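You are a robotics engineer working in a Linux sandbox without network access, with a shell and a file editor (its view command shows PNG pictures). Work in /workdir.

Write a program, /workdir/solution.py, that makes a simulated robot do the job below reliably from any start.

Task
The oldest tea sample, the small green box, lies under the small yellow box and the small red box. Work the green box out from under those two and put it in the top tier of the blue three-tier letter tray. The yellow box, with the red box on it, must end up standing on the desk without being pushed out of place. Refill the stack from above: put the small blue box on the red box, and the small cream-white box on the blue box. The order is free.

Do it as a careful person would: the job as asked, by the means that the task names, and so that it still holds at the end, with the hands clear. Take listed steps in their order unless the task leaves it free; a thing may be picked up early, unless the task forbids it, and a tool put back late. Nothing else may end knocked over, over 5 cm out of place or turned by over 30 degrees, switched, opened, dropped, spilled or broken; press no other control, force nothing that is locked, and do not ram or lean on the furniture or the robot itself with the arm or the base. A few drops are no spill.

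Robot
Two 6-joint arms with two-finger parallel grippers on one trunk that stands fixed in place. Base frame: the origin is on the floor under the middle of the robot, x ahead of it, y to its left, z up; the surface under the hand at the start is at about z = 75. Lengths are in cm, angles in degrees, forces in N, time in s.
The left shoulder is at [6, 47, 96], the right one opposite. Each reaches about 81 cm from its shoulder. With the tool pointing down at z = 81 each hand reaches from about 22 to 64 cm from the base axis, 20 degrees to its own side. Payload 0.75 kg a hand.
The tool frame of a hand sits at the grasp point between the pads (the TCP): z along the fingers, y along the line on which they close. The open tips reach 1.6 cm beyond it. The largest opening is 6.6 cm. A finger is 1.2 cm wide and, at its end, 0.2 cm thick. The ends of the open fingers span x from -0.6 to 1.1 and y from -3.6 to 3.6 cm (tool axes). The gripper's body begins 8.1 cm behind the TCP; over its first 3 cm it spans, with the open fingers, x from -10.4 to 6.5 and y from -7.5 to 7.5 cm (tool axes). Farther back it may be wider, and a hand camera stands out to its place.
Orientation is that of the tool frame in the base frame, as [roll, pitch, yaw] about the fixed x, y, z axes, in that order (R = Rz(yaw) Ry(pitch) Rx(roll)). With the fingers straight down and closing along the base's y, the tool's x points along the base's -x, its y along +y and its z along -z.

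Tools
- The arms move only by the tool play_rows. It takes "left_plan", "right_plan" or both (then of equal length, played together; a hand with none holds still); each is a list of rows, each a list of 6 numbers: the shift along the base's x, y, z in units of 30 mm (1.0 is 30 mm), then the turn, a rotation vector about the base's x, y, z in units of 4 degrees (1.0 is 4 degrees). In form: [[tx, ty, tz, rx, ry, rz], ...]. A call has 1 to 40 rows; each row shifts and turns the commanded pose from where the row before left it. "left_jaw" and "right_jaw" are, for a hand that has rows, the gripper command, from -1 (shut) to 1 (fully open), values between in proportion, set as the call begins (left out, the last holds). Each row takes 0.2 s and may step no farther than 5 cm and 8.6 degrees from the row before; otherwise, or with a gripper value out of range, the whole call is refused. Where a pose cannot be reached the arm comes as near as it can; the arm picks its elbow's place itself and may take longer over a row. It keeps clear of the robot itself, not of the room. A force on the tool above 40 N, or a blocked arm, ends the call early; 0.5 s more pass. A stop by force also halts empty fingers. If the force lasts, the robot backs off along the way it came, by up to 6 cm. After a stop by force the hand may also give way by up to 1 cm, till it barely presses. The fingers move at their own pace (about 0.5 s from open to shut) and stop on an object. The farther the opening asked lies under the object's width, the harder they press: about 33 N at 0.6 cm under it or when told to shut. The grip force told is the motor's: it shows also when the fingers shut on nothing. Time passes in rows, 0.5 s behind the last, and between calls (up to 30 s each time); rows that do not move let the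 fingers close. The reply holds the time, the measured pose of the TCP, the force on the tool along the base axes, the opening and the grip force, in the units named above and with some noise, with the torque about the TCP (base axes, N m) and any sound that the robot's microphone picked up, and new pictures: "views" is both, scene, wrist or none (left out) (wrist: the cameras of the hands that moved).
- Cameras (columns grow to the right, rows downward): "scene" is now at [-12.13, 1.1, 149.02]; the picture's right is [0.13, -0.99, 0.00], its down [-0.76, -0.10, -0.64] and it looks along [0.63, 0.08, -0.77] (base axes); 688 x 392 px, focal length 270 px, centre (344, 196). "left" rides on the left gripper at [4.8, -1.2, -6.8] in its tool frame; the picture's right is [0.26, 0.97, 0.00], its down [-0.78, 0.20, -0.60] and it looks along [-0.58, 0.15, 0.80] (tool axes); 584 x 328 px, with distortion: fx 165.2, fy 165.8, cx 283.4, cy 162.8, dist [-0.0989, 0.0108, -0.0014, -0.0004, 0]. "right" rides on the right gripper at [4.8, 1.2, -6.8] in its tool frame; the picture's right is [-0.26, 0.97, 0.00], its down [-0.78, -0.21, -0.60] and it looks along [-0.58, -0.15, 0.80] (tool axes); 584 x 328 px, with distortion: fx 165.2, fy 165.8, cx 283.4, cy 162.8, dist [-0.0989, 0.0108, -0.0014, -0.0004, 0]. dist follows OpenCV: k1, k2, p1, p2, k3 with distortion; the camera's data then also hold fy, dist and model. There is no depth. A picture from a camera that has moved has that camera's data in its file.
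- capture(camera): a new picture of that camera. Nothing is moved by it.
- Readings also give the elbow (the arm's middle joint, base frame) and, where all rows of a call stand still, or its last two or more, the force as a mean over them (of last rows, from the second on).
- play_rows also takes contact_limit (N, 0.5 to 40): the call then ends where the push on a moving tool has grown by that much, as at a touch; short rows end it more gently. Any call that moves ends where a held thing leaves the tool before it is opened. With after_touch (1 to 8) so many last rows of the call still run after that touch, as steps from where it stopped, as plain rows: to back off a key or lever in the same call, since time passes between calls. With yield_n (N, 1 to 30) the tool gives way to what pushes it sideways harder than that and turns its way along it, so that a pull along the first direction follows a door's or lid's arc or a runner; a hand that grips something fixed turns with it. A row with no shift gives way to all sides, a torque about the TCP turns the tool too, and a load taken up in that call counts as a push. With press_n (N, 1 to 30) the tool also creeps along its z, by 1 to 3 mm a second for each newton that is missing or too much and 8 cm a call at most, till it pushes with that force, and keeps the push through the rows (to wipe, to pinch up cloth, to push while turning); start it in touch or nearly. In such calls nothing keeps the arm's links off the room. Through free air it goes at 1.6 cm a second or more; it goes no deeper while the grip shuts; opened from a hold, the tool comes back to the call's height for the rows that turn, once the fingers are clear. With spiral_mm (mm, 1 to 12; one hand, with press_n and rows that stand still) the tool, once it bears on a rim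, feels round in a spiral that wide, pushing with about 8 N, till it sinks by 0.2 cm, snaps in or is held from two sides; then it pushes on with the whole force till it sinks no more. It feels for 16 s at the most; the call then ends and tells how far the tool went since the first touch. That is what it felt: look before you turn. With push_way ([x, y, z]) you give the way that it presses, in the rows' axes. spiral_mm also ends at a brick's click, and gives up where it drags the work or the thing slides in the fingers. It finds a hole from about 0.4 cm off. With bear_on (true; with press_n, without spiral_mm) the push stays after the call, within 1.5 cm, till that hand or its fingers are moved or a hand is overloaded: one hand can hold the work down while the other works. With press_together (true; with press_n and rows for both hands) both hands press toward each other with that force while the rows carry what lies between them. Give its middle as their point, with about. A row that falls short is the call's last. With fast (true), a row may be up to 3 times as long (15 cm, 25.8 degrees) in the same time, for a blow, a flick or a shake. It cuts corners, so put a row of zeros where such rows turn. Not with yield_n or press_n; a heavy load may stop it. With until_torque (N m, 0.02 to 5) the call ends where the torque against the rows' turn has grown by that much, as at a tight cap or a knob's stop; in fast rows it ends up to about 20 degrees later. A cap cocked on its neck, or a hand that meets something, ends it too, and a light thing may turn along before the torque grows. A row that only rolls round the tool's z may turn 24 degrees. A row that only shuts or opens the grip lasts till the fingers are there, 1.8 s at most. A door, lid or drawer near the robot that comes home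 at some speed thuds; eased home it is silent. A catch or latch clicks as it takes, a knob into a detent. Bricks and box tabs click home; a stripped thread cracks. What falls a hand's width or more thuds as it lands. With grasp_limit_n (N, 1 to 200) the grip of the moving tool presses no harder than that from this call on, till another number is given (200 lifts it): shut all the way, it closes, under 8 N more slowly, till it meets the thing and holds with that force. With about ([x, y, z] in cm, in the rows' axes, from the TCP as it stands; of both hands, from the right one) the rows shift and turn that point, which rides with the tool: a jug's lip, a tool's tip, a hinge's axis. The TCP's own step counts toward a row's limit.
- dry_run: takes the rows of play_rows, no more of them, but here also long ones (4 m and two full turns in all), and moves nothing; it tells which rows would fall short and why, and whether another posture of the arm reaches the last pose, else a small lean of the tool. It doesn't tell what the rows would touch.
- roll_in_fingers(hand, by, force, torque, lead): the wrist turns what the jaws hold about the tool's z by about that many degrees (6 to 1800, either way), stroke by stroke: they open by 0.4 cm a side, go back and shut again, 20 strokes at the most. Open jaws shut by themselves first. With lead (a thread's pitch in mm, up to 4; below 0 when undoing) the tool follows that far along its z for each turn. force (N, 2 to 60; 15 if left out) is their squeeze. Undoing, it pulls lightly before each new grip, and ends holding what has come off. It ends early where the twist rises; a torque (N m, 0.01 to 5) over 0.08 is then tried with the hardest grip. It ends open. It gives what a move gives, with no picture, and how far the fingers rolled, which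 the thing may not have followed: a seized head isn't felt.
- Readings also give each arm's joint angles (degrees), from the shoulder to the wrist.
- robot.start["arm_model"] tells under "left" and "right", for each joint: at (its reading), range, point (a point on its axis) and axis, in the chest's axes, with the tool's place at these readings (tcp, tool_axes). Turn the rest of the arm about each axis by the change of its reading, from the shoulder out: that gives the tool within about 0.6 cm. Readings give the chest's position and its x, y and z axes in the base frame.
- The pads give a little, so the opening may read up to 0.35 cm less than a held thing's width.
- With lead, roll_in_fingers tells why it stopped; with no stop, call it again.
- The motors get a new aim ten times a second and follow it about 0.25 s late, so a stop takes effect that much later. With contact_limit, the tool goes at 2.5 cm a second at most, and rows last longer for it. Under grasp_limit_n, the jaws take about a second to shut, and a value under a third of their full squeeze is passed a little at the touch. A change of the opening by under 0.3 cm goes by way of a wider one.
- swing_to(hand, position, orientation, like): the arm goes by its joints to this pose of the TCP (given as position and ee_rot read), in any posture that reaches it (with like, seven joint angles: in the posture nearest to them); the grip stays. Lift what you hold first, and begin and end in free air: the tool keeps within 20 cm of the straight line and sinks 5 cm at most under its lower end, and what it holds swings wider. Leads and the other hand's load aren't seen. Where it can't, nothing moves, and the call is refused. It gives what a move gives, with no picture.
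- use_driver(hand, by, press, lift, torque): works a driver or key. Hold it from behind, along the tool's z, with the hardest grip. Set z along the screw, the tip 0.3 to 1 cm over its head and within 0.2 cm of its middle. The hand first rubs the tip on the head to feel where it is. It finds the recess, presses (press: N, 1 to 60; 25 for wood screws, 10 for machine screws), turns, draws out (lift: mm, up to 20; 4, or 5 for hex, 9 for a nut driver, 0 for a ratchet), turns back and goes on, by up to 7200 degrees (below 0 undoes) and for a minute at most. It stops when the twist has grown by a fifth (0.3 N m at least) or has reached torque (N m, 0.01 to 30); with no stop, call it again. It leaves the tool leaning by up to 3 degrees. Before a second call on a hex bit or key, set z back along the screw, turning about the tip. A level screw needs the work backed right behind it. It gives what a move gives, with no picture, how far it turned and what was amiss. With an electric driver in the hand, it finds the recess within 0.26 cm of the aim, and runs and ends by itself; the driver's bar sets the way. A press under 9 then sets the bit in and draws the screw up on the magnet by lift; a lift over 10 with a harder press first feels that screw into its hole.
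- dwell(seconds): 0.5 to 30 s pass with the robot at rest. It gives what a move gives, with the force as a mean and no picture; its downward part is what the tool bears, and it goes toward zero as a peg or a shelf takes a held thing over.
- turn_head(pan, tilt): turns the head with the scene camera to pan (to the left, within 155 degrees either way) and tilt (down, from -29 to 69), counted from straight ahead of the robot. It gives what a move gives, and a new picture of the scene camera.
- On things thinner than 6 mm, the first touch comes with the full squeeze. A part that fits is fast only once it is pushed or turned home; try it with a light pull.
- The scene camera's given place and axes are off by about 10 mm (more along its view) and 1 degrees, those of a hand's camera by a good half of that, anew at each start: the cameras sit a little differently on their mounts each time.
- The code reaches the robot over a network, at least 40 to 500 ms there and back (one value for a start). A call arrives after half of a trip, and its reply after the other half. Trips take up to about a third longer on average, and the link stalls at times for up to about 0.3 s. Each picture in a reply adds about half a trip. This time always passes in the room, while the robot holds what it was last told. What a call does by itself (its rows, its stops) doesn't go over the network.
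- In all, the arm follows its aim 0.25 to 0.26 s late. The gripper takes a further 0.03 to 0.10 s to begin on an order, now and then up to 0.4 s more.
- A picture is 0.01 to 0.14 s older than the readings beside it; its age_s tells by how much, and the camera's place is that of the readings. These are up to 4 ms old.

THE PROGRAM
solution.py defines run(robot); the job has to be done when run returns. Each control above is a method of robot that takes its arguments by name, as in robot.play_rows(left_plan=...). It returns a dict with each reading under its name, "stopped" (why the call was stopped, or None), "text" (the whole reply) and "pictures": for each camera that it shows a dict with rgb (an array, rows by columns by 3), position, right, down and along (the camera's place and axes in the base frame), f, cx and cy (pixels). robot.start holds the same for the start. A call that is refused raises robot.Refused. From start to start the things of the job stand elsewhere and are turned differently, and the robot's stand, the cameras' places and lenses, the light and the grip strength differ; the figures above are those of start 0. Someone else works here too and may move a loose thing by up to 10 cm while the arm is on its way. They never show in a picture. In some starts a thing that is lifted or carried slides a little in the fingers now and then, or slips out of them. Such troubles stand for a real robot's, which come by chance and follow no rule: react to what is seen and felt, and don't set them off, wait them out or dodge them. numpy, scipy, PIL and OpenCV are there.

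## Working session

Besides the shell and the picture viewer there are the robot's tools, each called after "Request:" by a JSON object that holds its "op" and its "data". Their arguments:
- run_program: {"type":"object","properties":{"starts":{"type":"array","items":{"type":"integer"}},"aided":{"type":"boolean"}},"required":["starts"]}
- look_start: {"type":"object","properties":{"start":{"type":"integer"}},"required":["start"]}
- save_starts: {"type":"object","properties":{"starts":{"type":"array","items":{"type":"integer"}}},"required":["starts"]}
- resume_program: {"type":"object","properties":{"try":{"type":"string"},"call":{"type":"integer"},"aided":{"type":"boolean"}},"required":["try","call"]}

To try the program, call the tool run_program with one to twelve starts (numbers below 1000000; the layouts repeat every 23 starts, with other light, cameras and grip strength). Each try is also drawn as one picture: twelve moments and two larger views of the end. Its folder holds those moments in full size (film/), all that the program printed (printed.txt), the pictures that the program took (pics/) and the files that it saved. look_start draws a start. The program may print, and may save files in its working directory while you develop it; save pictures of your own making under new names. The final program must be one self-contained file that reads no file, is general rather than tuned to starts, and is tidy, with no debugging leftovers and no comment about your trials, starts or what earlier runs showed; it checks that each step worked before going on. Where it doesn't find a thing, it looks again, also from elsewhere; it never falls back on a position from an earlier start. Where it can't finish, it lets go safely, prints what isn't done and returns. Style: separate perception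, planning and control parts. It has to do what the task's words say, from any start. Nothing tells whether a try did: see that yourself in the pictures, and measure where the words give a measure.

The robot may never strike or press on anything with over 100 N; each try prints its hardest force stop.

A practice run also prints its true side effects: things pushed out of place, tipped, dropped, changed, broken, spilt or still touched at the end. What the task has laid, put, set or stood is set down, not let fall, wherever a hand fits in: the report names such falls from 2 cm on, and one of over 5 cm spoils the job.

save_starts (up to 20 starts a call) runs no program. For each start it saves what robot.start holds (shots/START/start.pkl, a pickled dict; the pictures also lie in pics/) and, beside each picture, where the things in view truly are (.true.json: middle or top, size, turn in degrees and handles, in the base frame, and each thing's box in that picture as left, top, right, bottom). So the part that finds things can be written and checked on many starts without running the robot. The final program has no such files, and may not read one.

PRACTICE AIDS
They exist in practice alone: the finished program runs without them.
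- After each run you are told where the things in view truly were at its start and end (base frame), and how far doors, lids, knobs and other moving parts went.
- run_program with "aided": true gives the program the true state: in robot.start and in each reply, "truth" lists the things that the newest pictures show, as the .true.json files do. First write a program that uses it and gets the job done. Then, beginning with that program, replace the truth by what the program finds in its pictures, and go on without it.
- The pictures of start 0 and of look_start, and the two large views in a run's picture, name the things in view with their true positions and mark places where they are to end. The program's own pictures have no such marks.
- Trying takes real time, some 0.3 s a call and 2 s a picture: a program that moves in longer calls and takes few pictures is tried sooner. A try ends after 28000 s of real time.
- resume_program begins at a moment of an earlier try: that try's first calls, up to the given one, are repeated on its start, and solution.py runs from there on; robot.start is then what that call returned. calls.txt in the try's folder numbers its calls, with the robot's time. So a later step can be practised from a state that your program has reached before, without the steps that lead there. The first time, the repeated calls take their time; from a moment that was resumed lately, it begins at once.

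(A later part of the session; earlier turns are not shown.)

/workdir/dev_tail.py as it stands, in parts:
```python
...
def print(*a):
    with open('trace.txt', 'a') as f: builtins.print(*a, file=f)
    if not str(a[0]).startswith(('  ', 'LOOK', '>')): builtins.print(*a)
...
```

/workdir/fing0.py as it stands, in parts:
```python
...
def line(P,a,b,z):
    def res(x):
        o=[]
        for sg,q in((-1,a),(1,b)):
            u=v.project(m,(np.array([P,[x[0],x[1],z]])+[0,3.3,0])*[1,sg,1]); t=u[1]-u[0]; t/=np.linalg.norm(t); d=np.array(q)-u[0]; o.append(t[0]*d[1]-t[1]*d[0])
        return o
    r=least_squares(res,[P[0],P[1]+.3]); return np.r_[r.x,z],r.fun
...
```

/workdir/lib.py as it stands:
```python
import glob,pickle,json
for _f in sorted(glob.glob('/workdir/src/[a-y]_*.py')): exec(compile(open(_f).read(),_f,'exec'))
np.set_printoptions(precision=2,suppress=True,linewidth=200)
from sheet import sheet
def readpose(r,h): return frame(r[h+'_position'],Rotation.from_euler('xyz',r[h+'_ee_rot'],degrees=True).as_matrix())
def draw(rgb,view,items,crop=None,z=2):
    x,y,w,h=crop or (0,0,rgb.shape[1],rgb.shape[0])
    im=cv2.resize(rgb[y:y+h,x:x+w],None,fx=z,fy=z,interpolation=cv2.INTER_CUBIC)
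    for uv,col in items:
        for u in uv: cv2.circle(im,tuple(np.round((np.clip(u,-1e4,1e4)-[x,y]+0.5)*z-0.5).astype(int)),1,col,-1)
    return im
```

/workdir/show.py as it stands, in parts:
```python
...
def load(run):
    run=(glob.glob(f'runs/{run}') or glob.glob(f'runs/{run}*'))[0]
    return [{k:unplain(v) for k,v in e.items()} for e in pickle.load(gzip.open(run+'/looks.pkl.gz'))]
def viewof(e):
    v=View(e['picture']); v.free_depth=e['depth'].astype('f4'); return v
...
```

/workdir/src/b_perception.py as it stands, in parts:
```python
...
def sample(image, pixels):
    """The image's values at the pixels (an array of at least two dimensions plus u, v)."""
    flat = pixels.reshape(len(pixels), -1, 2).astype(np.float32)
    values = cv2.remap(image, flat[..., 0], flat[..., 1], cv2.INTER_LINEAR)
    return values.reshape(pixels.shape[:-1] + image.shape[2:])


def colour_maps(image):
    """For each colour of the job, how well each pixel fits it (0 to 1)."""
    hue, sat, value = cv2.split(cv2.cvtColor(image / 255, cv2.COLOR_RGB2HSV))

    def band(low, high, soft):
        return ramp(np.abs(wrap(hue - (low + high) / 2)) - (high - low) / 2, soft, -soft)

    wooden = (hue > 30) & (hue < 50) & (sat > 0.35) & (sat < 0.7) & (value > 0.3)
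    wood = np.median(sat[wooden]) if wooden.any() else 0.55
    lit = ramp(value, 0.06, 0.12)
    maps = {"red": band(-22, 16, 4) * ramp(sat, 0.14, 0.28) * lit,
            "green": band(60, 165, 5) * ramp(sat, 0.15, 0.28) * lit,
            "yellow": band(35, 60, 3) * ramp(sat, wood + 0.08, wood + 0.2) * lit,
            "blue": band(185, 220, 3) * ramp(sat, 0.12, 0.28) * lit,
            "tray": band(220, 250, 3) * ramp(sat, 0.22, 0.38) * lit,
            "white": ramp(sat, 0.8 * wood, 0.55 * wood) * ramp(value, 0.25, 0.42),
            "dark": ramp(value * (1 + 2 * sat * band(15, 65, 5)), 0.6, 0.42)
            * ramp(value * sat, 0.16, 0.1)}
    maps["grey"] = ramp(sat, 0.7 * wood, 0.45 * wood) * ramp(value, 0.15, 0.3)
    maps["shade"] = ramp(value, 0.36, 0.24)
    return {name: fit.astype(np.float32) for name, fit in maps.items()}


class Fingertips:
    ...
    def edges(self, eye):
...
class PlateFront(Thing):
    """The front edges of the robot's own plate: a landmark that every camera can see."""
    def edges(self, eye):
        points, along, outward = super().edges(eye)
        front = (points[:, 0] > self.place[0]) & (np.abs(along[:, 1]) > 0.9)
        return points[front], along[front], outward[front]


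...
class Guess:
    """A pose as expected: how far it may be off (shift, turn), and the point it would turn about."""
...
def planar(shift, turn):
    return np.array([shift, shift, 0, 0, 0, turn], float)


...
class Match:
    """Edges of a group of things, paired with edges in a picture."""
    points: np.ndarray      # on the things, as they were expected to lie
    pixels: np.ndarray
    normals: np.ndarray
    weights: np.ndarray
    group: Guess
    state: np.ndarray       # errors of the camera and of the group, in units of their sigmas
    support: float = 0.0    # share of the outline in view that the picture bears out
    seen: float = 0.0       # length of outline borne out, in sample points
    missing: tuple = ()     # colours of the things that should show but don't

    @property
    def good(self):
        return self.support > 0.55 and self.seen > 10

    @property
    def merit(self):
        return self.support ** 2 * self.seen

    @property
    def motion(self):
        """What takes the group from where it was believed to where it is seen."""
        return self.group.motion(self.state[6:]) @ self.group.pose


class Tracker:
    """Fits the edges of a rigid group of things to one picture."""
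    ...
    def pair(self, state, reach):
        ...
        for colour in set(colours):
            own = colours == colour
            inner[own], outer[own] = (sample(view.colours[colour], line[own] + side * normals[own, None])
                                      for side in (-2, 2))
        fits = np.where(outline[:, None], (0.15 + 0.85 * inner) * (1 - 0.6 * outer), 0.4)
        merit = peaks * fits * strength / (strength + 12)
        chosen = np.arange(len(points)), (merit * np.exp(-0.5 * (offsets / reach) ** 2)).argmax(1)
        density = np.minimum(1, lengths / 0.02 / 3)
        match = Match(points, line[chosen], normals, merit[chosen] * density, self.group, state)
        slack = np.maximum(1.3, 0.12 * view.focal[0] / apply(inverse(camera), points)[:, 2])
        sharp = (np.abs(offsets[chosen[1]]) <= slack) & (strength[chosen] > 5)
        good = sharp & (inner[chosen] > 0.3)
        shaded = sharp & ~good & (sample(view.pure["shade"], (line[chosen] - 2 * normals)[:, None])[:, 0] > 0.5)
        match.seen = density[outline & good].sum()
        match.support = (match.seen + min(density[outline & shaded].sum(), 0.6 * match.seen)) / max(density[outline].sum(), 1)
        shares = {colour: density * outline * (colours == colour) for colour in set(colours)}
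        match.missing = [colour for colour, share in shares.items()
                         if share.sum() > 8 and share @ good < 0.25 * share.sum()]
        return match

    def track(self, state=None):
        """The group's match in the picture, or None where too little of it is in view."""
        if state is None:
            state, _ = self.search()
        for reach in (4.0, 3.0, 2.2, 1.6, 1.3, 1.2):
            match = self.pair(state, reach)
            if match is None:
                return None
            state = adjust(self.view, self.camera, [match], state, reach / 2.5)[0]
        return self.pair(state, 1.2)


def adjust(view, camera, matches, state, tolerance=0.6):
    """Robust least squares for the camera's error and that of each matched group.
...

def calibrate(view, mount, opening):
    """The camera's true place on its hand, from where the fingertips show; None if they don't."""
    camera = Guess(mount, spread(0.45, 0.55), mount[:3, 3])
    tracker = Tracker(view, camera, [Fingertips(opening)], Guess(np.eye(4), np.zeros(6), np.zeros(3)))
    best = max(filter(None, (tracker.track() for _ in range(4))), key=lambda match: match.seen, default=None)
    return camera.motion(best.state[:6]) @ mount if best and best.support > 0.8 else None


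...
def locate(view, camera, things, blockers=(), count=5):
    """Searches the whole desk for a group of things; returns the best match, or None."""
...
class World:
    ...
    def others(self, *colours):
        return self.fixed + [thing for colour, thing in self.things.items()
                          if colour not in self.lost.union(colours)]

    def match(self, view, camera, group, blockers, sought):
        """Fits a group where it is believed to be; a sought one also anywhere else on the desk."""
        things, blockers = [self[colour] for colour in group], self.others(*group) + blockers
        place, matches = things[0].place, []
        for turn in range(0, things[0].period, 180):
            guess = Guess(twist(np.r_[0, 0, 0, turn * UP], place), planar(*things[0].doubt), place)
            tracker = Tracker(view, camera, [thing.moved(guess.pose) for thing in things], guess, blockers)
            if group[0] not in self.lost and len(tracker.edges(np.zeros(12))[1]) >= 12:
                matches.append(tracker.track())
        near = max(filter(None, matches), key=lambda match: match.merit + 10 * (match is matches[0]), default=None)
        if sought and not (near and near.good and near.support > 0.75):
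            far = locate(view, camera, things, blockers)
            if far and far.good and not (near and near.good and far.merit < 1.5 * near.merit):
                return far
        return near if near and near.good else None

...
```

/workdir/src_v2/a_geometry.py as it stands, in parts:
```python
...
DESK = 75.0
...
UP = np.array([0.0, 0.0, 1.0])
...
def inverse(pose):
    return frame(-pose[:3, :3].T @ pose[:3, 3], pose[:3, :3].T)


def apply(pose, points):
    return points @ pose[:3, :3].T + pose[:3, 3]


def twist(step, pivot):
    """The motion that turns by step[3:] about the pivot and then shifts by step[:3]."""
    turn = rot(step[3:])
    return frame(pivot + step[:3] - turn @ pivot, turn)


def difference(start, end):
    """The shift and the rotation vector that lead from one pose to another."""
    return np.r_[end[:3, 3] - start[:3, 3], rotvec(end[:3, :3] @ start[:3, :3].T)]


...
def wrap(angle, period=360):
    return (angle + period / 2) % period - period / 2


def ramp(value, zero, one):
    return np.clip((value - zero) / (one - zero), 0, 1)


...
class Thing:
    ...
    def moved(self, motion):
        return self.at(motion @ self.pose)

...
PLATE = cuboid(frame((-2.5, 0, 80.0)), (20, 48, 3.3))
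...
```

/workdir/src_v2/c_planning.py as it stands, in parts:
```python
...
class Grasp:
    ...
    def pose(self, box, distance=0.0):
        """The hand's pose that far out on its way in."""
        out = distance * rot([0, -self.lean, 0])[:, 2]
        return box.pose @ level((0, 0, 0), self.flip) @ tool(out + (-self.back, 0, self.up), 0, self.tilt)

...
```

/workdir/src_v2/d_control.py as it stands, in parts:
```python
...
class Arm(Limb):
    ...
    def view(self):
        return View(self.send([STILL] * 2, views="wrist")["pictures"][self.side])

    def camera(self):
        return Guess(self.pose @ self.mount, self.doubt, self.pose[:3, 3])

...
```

View /workdir/view/s.png

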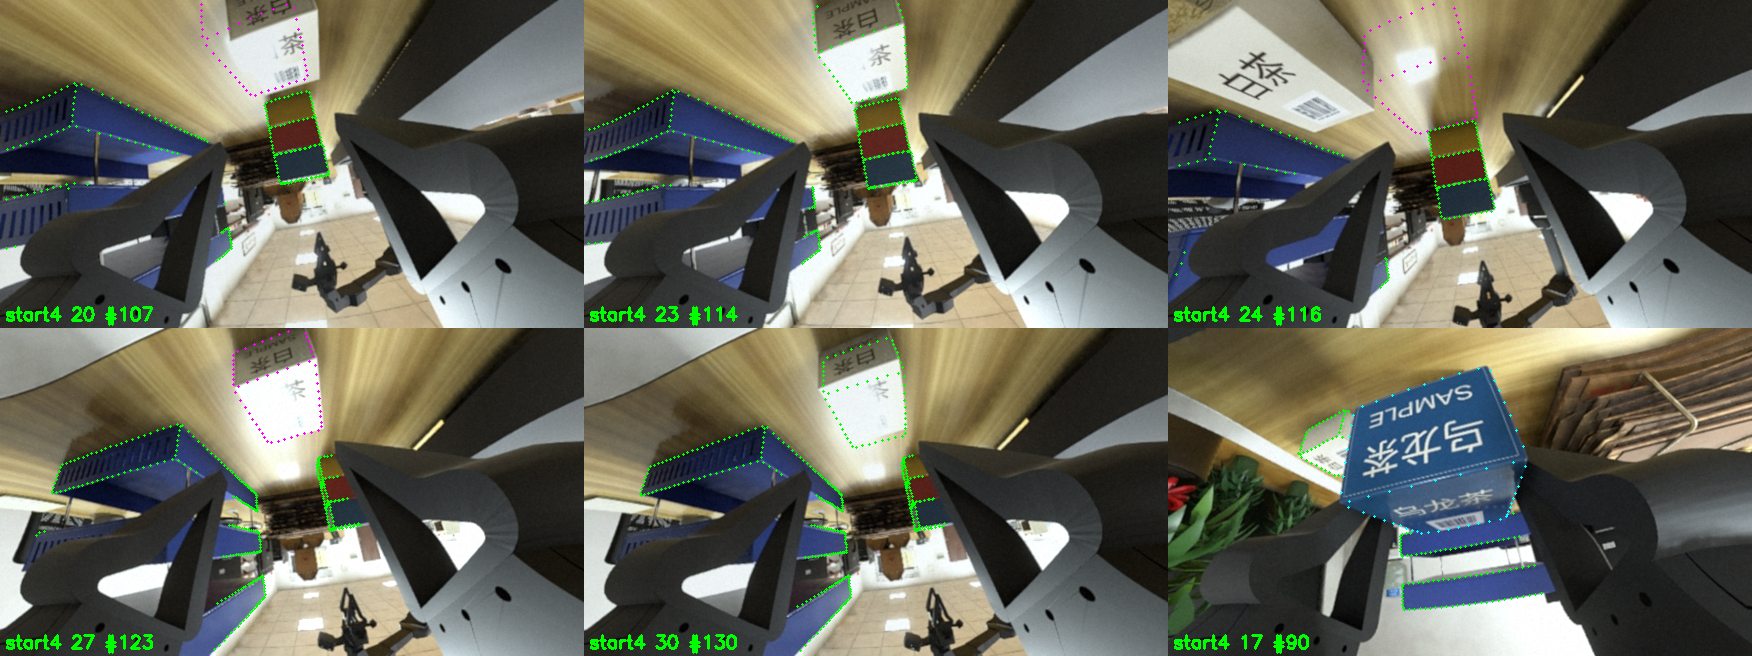

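```bash
cd /workdir; python3 - <<'E'
p='src/b_perception.py'; s=open(p).read()
s=s.replace('''    maps["shade"] = ramp(value, 0.36, 0.24)
''','''    maps["shade"] = ramp(value, 0.36, 0.24)
    maps["glare"] = ramp(value, 0.75, 0.85) * ramp(sat, 0.3, 0.2)
''')
old=s[s.index('        match = Match(points, line[chosen]'):s.index('    def track(self')]
new='''        match = Match(points, line[chosen], normals, merit[chosen] * density, self.group, state)

        def beside(name, side):
            return sample(view.pure[name], (pixels + 2.5 * side * normals)[:, None])[:, 0] > 0.5

        slack = np.maximum(1.3, 0.12 * view.focal[0] / apply(inverse(camera), points)[:, 2])
        sharp = (np.abs(offsets[chosen[1]]) <= slack) & (strength[chosen] > 5)
        good = sharp & (inner[chosen] > 0.3)
        lengths = density * outline
        match.seen = lengths @ good
        shaded = min(lengths @ (sharp & ~good & beside("shade", -1)), 0.6 * match.seen)
        dazzled = min(lengths @ (~good & beside("glare", -1) & beside("glare", 1)), 0.6 * match.seen)
        match.support = (match.seen + shaded) / max(lengths.sum() - dazzled, 1)
        for colour in sorted(set(colours)):
            own = lengths * (colours == colour)
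            if own.sum() > 8 and max(own @ good, own @ beside(colour, -1)) < 0.2 * own.sum():
                match.missing += (colour,)
        return match

'''
s=s.replace(old,new)
old=s[s.index('    def match(self, view, camera, group'):]
new='''    def tracks(self, view, camera, group, blockers, slack):
        """Fits of a group about where it is believed to be; that way round comes first."""
        things = [self[colour] for colour in group]
        place = things[0].place
        for turn in range(0, things[0].period, 180):
            guess = Guess(twist(np.r_[0, 0, 0, turn * UP], place), slack * planar(*things[0].doubt), place)
            tracker = Tracker(view, camera, [thing.moved(guess.pose) for thing in things], guess, blockers)
            if group[0] not in self.lost and len(tracker.edges(np.zeros(12))[1]) >= 12:
                yield tracker.track()
                if slack > 1:
                    yield tracker.track(np.zeros(12))

    def observe(self, view, camera, hands=(), sought=()):
        """Updates the things from one picture. The sought ones may be anywhere on the desk.

        Returns the colours seen, the camera's error and the doubt that is left about it."""
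        plate = Tracker(view, camera, [PlateFront("dark", PLATE.pose, PLATE.parts)],
                        Guess(np.eye(4), planar(0.2, 0.2), PLATE.place), self.others()[1:] + list(hands)).track()
        found = {(): plate} if plate and plate.good else {}
        groups = {tuple(group): self.others(*group) + list(hands) for group in self.groups}
        for group, blockers in groups.items():
            if match := best_match(self.tracks(view, camera, group, blockers, 1)):
                found[group] = match
        motion, doubt = fuse(view, camera, found.values())
        # What was seen has told where the camera is, which helps with what was not.
        known = Guess(motion @ camera.pose, np.maximum(doubt, camera.sigma / 3), camera.pivot)
        for group, blockers in groups.items():
            match = found.get(group)
            if not match or match.support < 0.8:
                match = best_match([match, *self.tracks(view, known, group, blockers, 2.5)])
            if set(group) & set(sought) and (not match or match.support < 0.75):
                match = best_match([match, locate(view, known, [self[colour] for colour in group], blockers)], 1.5)
            if match:
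                found[group] = match
        motion, doubt = fuse(view, camera, found.values())
        for group, match in found.items():
            away = np.linalg.norm(match.group.pivot[:2] - camera.pose[:2, 3]) + camera.pose[2, 3] - DESK
            self.lost -= set(group)
            for colour in group:
                self.things[colour] = self[colour].moved(match.motion)
                self[colour].doubt = (max(*match.doubt[:2], 0.2 + 0.008 * away), max(match.doubt[5], 1 + 0.03 * away))
        return {colour: match for group, match in found.items() for colour in group
                if colour not in match.missing}, motion, doubt
'''
s=s.replace(old,new)
s=s.replace('''def calibrate(view, mount''','''def fuse(view, camera, matches):
    """Settles all matches of a picture together; returns the camera's error and its doubt."""
    matches = list(matches)
    state = np.zeros(6 + 6 * len(matches))
    for tolerance in (30, 5, 1.5, 0.6):
        state, cover = adjust(view, camera, matches, state, tolerance)
    sigmas = np.sqrt(np.diag(cover)).reshape(-1, 6)
    for match, own, sigma in zip(matches, state[6:].reshape(-1, 6), sigmas[1:]):
        match.state, match.doubt = np.r_[state[:6], own], sigma * match.group.sigma
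    return camera.motion(state[:6]), sigmas[0] * camera.sigma


def best_match(matches, bias=1.2):
    """The best of the good matches; a later one has to be clearly better than the first."""
    matches = [match for match in matches if match and match.good]
    return max(matches, key=lambda match: match.merit * (bias if match is matches[0] else 1), default=None)


def calibrate(view, mount''')
s=s.replace('''    missing: tuple = ()     # colours of the things that should show but don't
''','''    missing: tuple = ()     # colours of the things that should show but don't
    doubt: np.ndarray = None
''')
open(p,'w').write(s)
E
cat > t_all.py <<'E'
# replay all looks of runs singly; compare with what was seen then
from show import *
import copy,time
from multiprocessing import Pool
def one(run):
    out=[]
    for k,e in enumerate(load(run)):
        v=viewof(e); W=copy.deepcopy(e['before']); W.fixed=[PLATE]; t=time.process_time()
        seen,mo,d=W.observe(v,e['camera'],e['blockers'],e['sought']); notes=[]
        for g in W.groups:
            c=g[0]; was=c in e['seen']; now=[x for x in g if x in seen]
            m=seen[now[0]] if now else None
            if m and m.missing: notes.append(f'MISSING {m.missing}')
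            if was and not m: notes.append('-'+c)
            elif m and not was: notes.append('+%s %.2f/%d d%.1f'%(c,m.support,m.seen,np.linalg.norm(W[c].place-e['before'][c].place)))
            elif m:
                dd=difference(e['after'][c].pose,W[c].pose)
                if np.linalg.norm(dd[:3])>0.4 or abs(wrap(dd[5],W[c].period))>3: notes.append('~%s %.2f/%d d%.1f %.0f'%(c,m.support,m.seen,np.linalg.norm(dd[:3]),dd[5]))
                elif m.support<0.7: notes.append('weak %s %.2f/%d'%(c,m.support,m.seen))
        if notes: out.append(f'{k}: '+', '.join(notes)+' (%.1fs)'%(time.process_time()-t))
    return run+'  '+' | '.join(out)
if __name__=='__main__':
    runs=[os.path.basename(r) for a in sys.argv[1:] for r in sorted(glob.glob('runs/'+a))] if (os:=__import__('os')) else 0
    with Pool(2) as p:
        for r in p.imap(one,runs): print(r)
E
export OMP_NUM_THREADS=1 OPENBLAS_NUM_THREADS=1; time python3 t_all.py '012_*'
```

```text
012_start2  
012_start20  2: weak white 0.69/31 (1.1s) | 4: weak green 0.65/20 (0.7s) | 10: +tray 0.89/20 d0.5 (0.9s) | 22: ~white 0.92/28 d0.8 2 (0.9s)
012_start4  20: +white 0.96/26 d1.3 (0.9s) | 27: +white 0.89/31 d0.2 (0.9s) | 30: ~white 0.92/33 d0.5 3 (0.9s)
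real	1m4.524s
user	1m31.778s
sys	0m0.917s
```

```bash
cd /workdir && ls && cat build.sh && wc -l src/*.py dev_tail.py && cat src/a_geometry.py
```

```text
K.npy
K2.npy
build.sh
colours.py
dev_tail.py
devhead.py
feas.py
fing.py
fing0.py
fing1.py
fric.py
fric2.py
fric3.py
geo0.py
lib.py
meanf.py
ov.py
pics
pl.py
runs
shape.py
sheet.py
shots
show.py
shows.py
solution.py
src
src_v1
src_v2
start0
t_all.py
t_find.py
t_flip.py
t_map.py
t_obs.py
t_path.py
t_pl.py
t_plan.py
t_re.py
t_seq.py
t_shove.py
tr.py
truecam.py
truthw.py
view
vis0.py
#!/bin/bash
cd /workdir; cat src/[a-y]_*.py > solution.py
[ "$1" = final ] || cat dev_tail.py >> solution.py
python3 -c "import solution"
  234 src/a_geometry.py
  470 src/b_perception.py
  250 src/c_planning.py
  165 src/d_control.py
  262 src/e_task.py
   87 dev_tail.py
 1468 total
"""Works the green tea box out from under its stack, files it in the letter tray, refills the stack.

The left hand holds the yellow box, with the red one on it, just clear of the green box while the
right hand slides that out, and then sets the two down where they stood. Every grip and set-down is
lined up with the hand's own camera. Lengths are in cm, angles in degrees, poses are 4 x 4 matrices.
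"""
import copy
import itertools
from dataclasses import dataclass

import cv2
import numpy as np
from scipy.spatial import cKDTree
from scipy.spatial.transform import Rotation

# ======================================================================================
# Geometry
# ======================================================================================

DESK = 75.0
BOX = np.array([3.75, 3.0, 2.25])      # half sizes of a tea box: length, width, height
TIER = np.array([12.0, 15.0, 2.5])     # half sizes of a tier of the tray
TIER_PITCH = 10.8
TOP_FLOOR = 2 * TIER_PITCH + 0.4       # heights of the top tier's floor and rim over the desk
TOP_RIM = 2 * TIER_PITCH + 2 * TIER[2]
OPEN = 6.6
HANDS = ("left", "right")
UP = np.array([0.0, 0.0, 1.0])

# Sections of a finger in the tool frame: z, x from, x to, inner and outer y beyond half the opening.
FINGER = np.array([[-7.5, -1.7, 2.1, 0.55, 2.55], [-5.6, -1.7, 2.1, 0.55, 2.55],
                   [-5.2, -2.6, 3.1, 0.55, 2.55], [-4.0, -2.5, 3.0, 0.45, 2.4],
                   [-2.0, -1.6, 2.0, 0.3, 1.8], [0.0, -0.9, 1.3, 0.1, 0.9],
                   [1.6, -0.4, 0.9, 0.0, 0.25]])
TIP = 1.6


def unit(vectors):
    return vectors / np.linalg.norm(vectors, axis=-1, keepdims=True)


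def rot(vector):
    return Rotation.from_rotvec(vector, degrees=True).as_matrix()


def rotvec(matrix):
    return Rotation.from_matrix(matrix).as_rotvec(degrees=True)


def frame(position=(0, 0, 0), rotation=np.eye(3)):
    pose = np.eye(4)
    pose[:3, :3], pose[:3, 3] = rotation, position
    return pose


def level(position, yaw):
    return frame(position, rot([0, 0, yaw]))


def inverse(pose):
    return frame(-pose[:3, :3].T @ pose[:3, 3], pose[:3, :3].T)


def apply(pose, points):
    return points @ pose[:3, :3].T + pose[:3, 3]


def twist(step, pivot):
    """The motion that turns by step[3:] about the pivot and then shifts by step[:3]."""
    turn = rot(step[3:])
    return frame(pivot + step[:3] - turn @ pivot, turn)


def difference(start, end):
    """The shift and the rotation vector that lead from one pose to another."""
    return np.r_[end[:3, 3] - start[:3, 3], rotvec(end[:3, :3] @ start[:3, :3].T)]


def stepped(pose, step):
    return twist(np.asarray(step, float), pose[:3, 3]) @ pose


def shifted(pose, shift):
    return frame(pose[:3, 3] + shift, pose[:3, :3])


def between(start, end, pace):
    """Evenly spaced poses that lead from start to end, at most pace cm or twice as many degrees apart."""
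    step = difference(start, end)
    count = max(1, int(np.ceil(max(np.linalg.norm(step[:3]), np.linalg.norm(step[3:]) / 2) / pace)))
    return [stepped(start, step * (index + 1) / count) for index in range(count)]


def heading(pose):
    """The direction in plan that lies square to the pose's y axis: a box's or a hand's yaw."""
    return np.degrees(np.arctan2(-pose[0, 1], pose[1, 1]))


def wrap(angle, period=360):
    return (angle + period / 2) % period - period / 2


def ramp(value, zero, one):
    return np.clip((value - zero) / (one - zero), 0, 1)


def cuboid_edges(half):
    """For each edge of a cuboid: on which side of the middle it lies, its direction, points on it."""
    for axis, side, other_side in itertools.product(range(3), (-1, 1), (-1, 1)):
        signs, along, end = np.roll([0, side, other_side], axis), np.eye(3)[axis], half[axis] - 0.4
        yield signs, along, signs * half + np.linspace(-end, end, int(np.ceil(4 * end ** 0.7)))[:, None] * along


# A tier's edges, as points and directions; on its open side the upper edge is that of its floor.
TIER_EDGES = np.array([(point - (tuple(signs) == (0, 1, 1)) * (TOP_RIM - TOP_FLOOR) * UP, along)
                       for signs, along, points in cuboid_edges(TIER) for point in points])


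class Thing:
    """A rigid thing made of cuboids, each given by its middle and its half sizes."""
    period = 180        # the turn in plan after which it looks the same

    def __init__(self, colour, pose, parts, doubt=(0.0, 0.0)):
        self.colour, self.pose = colour, pose
        self.parts = [(np.array(middle, float), np.array(half, float)) for middle, half in parts]
        self.doubt = doubt      # how well its place and its yaw are known

    @property
    def place(self):
        return self.pose[:3, 3]

    def at(self, pose):
        return type(self)(self.colour, pose, self.parts, self.doubt)

    def moved(self, motion):
        return self.at(motion @ self.pose)

    def corners(self):
        signs = np.array(list(itertools.product((-1, 1), repeat=3)))
        return apply(self.pose, np.vstack([middle + signs * half for middle, half in self.parts]))

    def distance(self, points):
        """Signed distance of the points from its surface."""
        local = apply(inverse(self.pose), points)
        beyond = [np.abs(local - middle) - half for middle, half in self.parts]
        return np.min([np.linalg.norm(np.maximum(b, 0), axis=-1) + np.minimum(b.max(-1), 0)
                       for b in beyond], axis=0)

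    def hides(self, eye, points):
        """Which of the points it hides from the eye."""
        back = inverse(self.pose)
        start = apply(back, eye)
        rays = apply(back, points) - start + 1e-9
        hidden = np.zeros(len(points), bool)
        for middle, half in self.parts:
            low, high = (middle - half + 0.08 - start) / rays, (middle + half - 0.08 - start) / rays
            enter, leave = np.minimum(low, high).max(1), np.maximum(low, high).min(1)
            hidden |= (enter < leave) & (enter > 0) & (enter < 1)
        return hidden

    def edges(self, eye):
        """Points on the edges that face the eye, each with its edge's direction and, where the
        edge is part of the outline, the direction that leads out of the outline."""
        found = []
        for middle, half in self.parts:
            seen_from = apply(inverse(self.pose), eye) - middle
            for signs, along, points in cuboid_edges(half):
                faces = np.count_nonzero(signs * seen_from > half)
                if faces:
                    outward = unit(np.cross(along, signs * half - seen_from))
                    outward *= (faces == 1) * np.sign(outward @ signs)
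                    found += [(middle + point, along, outward) for point in points]
        points, along, outward = np.array(found).transpose(1, 0, 2)
        turn = self.pose[:3, :3].T
        return apply(self.pose, points), along @ turn, outward @ turn


def tier_parts(height):
    """The floor and the three walls of a tier of the tray; it is open towards its own y."""
    parts = []
    for axis, side in ((2, -1), (0, -1), (0, 1), (1, -1)):
        middle, half = (height + TIER[2]) * UP, TIER.copy()
        middle[axis] += side * (TIER[axis] - 0.2)
        half[axis] = 0.2
        parts.append((middle, half))
    return parts


class Tray(Thing):
    """The letter tray: to a hand it is a block with a rim, to a camera three tiers."""
    period = 360

    def edges(self, eye):
        eye, found = apply(inverse(self.pose), eye), []
        for height in TIER_PITCH * np.arange(3):
            points, along = TIER_EDGES[:, 0] + (height + TIER[2]) * UP, TIER_EDGES[:, 1]
            across = unit(np.cross(along, points - eye))
            tier = Thing(self.colour, np.eye(4), tier_parts(height))
            sides = [tier.hides(eye, eye + 9 * (points + 0.7 * side * across - eye)) for side in (-1, 1)]
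            found.append((points, along, across * np.subtract(*sides, dtype=float)[:, None]))
        points, along, outward = (np.concatenate(column) for column in zip(*found))
        turn = self.pose[:3, :3].T
        return apply(self.pose, points), along @ turn, outward @ turn


def letter_tray(pose, doubt=(1.5, 3.0)):
    block = (TOP_FLOOR / 2 * UP, (*TIER[:2], TOP_FLOOR / 2))
    return Tray("tray", pose, [block] + tier_parts(2 * TIER_PITCH)[1:], doubt)


def tea_box(colour, pose, doubt=(1.0, 5.0)):
    return Thing(colour, pose, [((0, 0, 0), BOX)], doubt)


def cuboid(pose, half):
    return Thing("dark", pose, [((0, 0, 0), half)])


DESKTOP = cuboid(frame((50, 0, DESK - 5)), (100, 100, 5))
# The plate on which the robot's own arms are mounted.
PLATE = cuboid(frame((-2.5, 0, 80.0)), (20, 48, 3.3))
# A hand behind its fingers, in the tool frame: rail, motor, the two camera housings, wrist.
HOUSINGS = [cuboid(frame(middle, rot([0, lean, 0])), half) for middle, half, lean in (
    ((0.25, 0, -8.7), (1.95, 7.5, 1.2), 0), ((-0.65, 0, -11.45), (2.85, 2.5, 1.55), 0),
    ((5.1, 0, -8.0), (0.8, 2.2, 0.8), -36), ((-8.3, 0, -11.3), (2.1, 2.2, 1.3), 25),
    ((0, 0, -17.5), (2.6, 2.6, 4.5), 0))]


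def hand_parts(pose, opening):
    """A hand as cuboids, for the other hand to keep clear of and for cameras not to look through."""
    fingers = [cuboid(frame(((x0 + x1) / 2, side * (opening / 2 + y1 / 2), (z + upper[0]) / 2)),
                      ((x1 - x0) / 2, y1 / 2, (upper[0] - z) / 2))
               for (z, x0, x1, _, y1), upper in itertools.pairwise(FINGER[[0, 2, 4, 5, 6]]) for side in (-1, 1)]
    return [part.moved(pose) for part in fingers + HOUSINGS]
```

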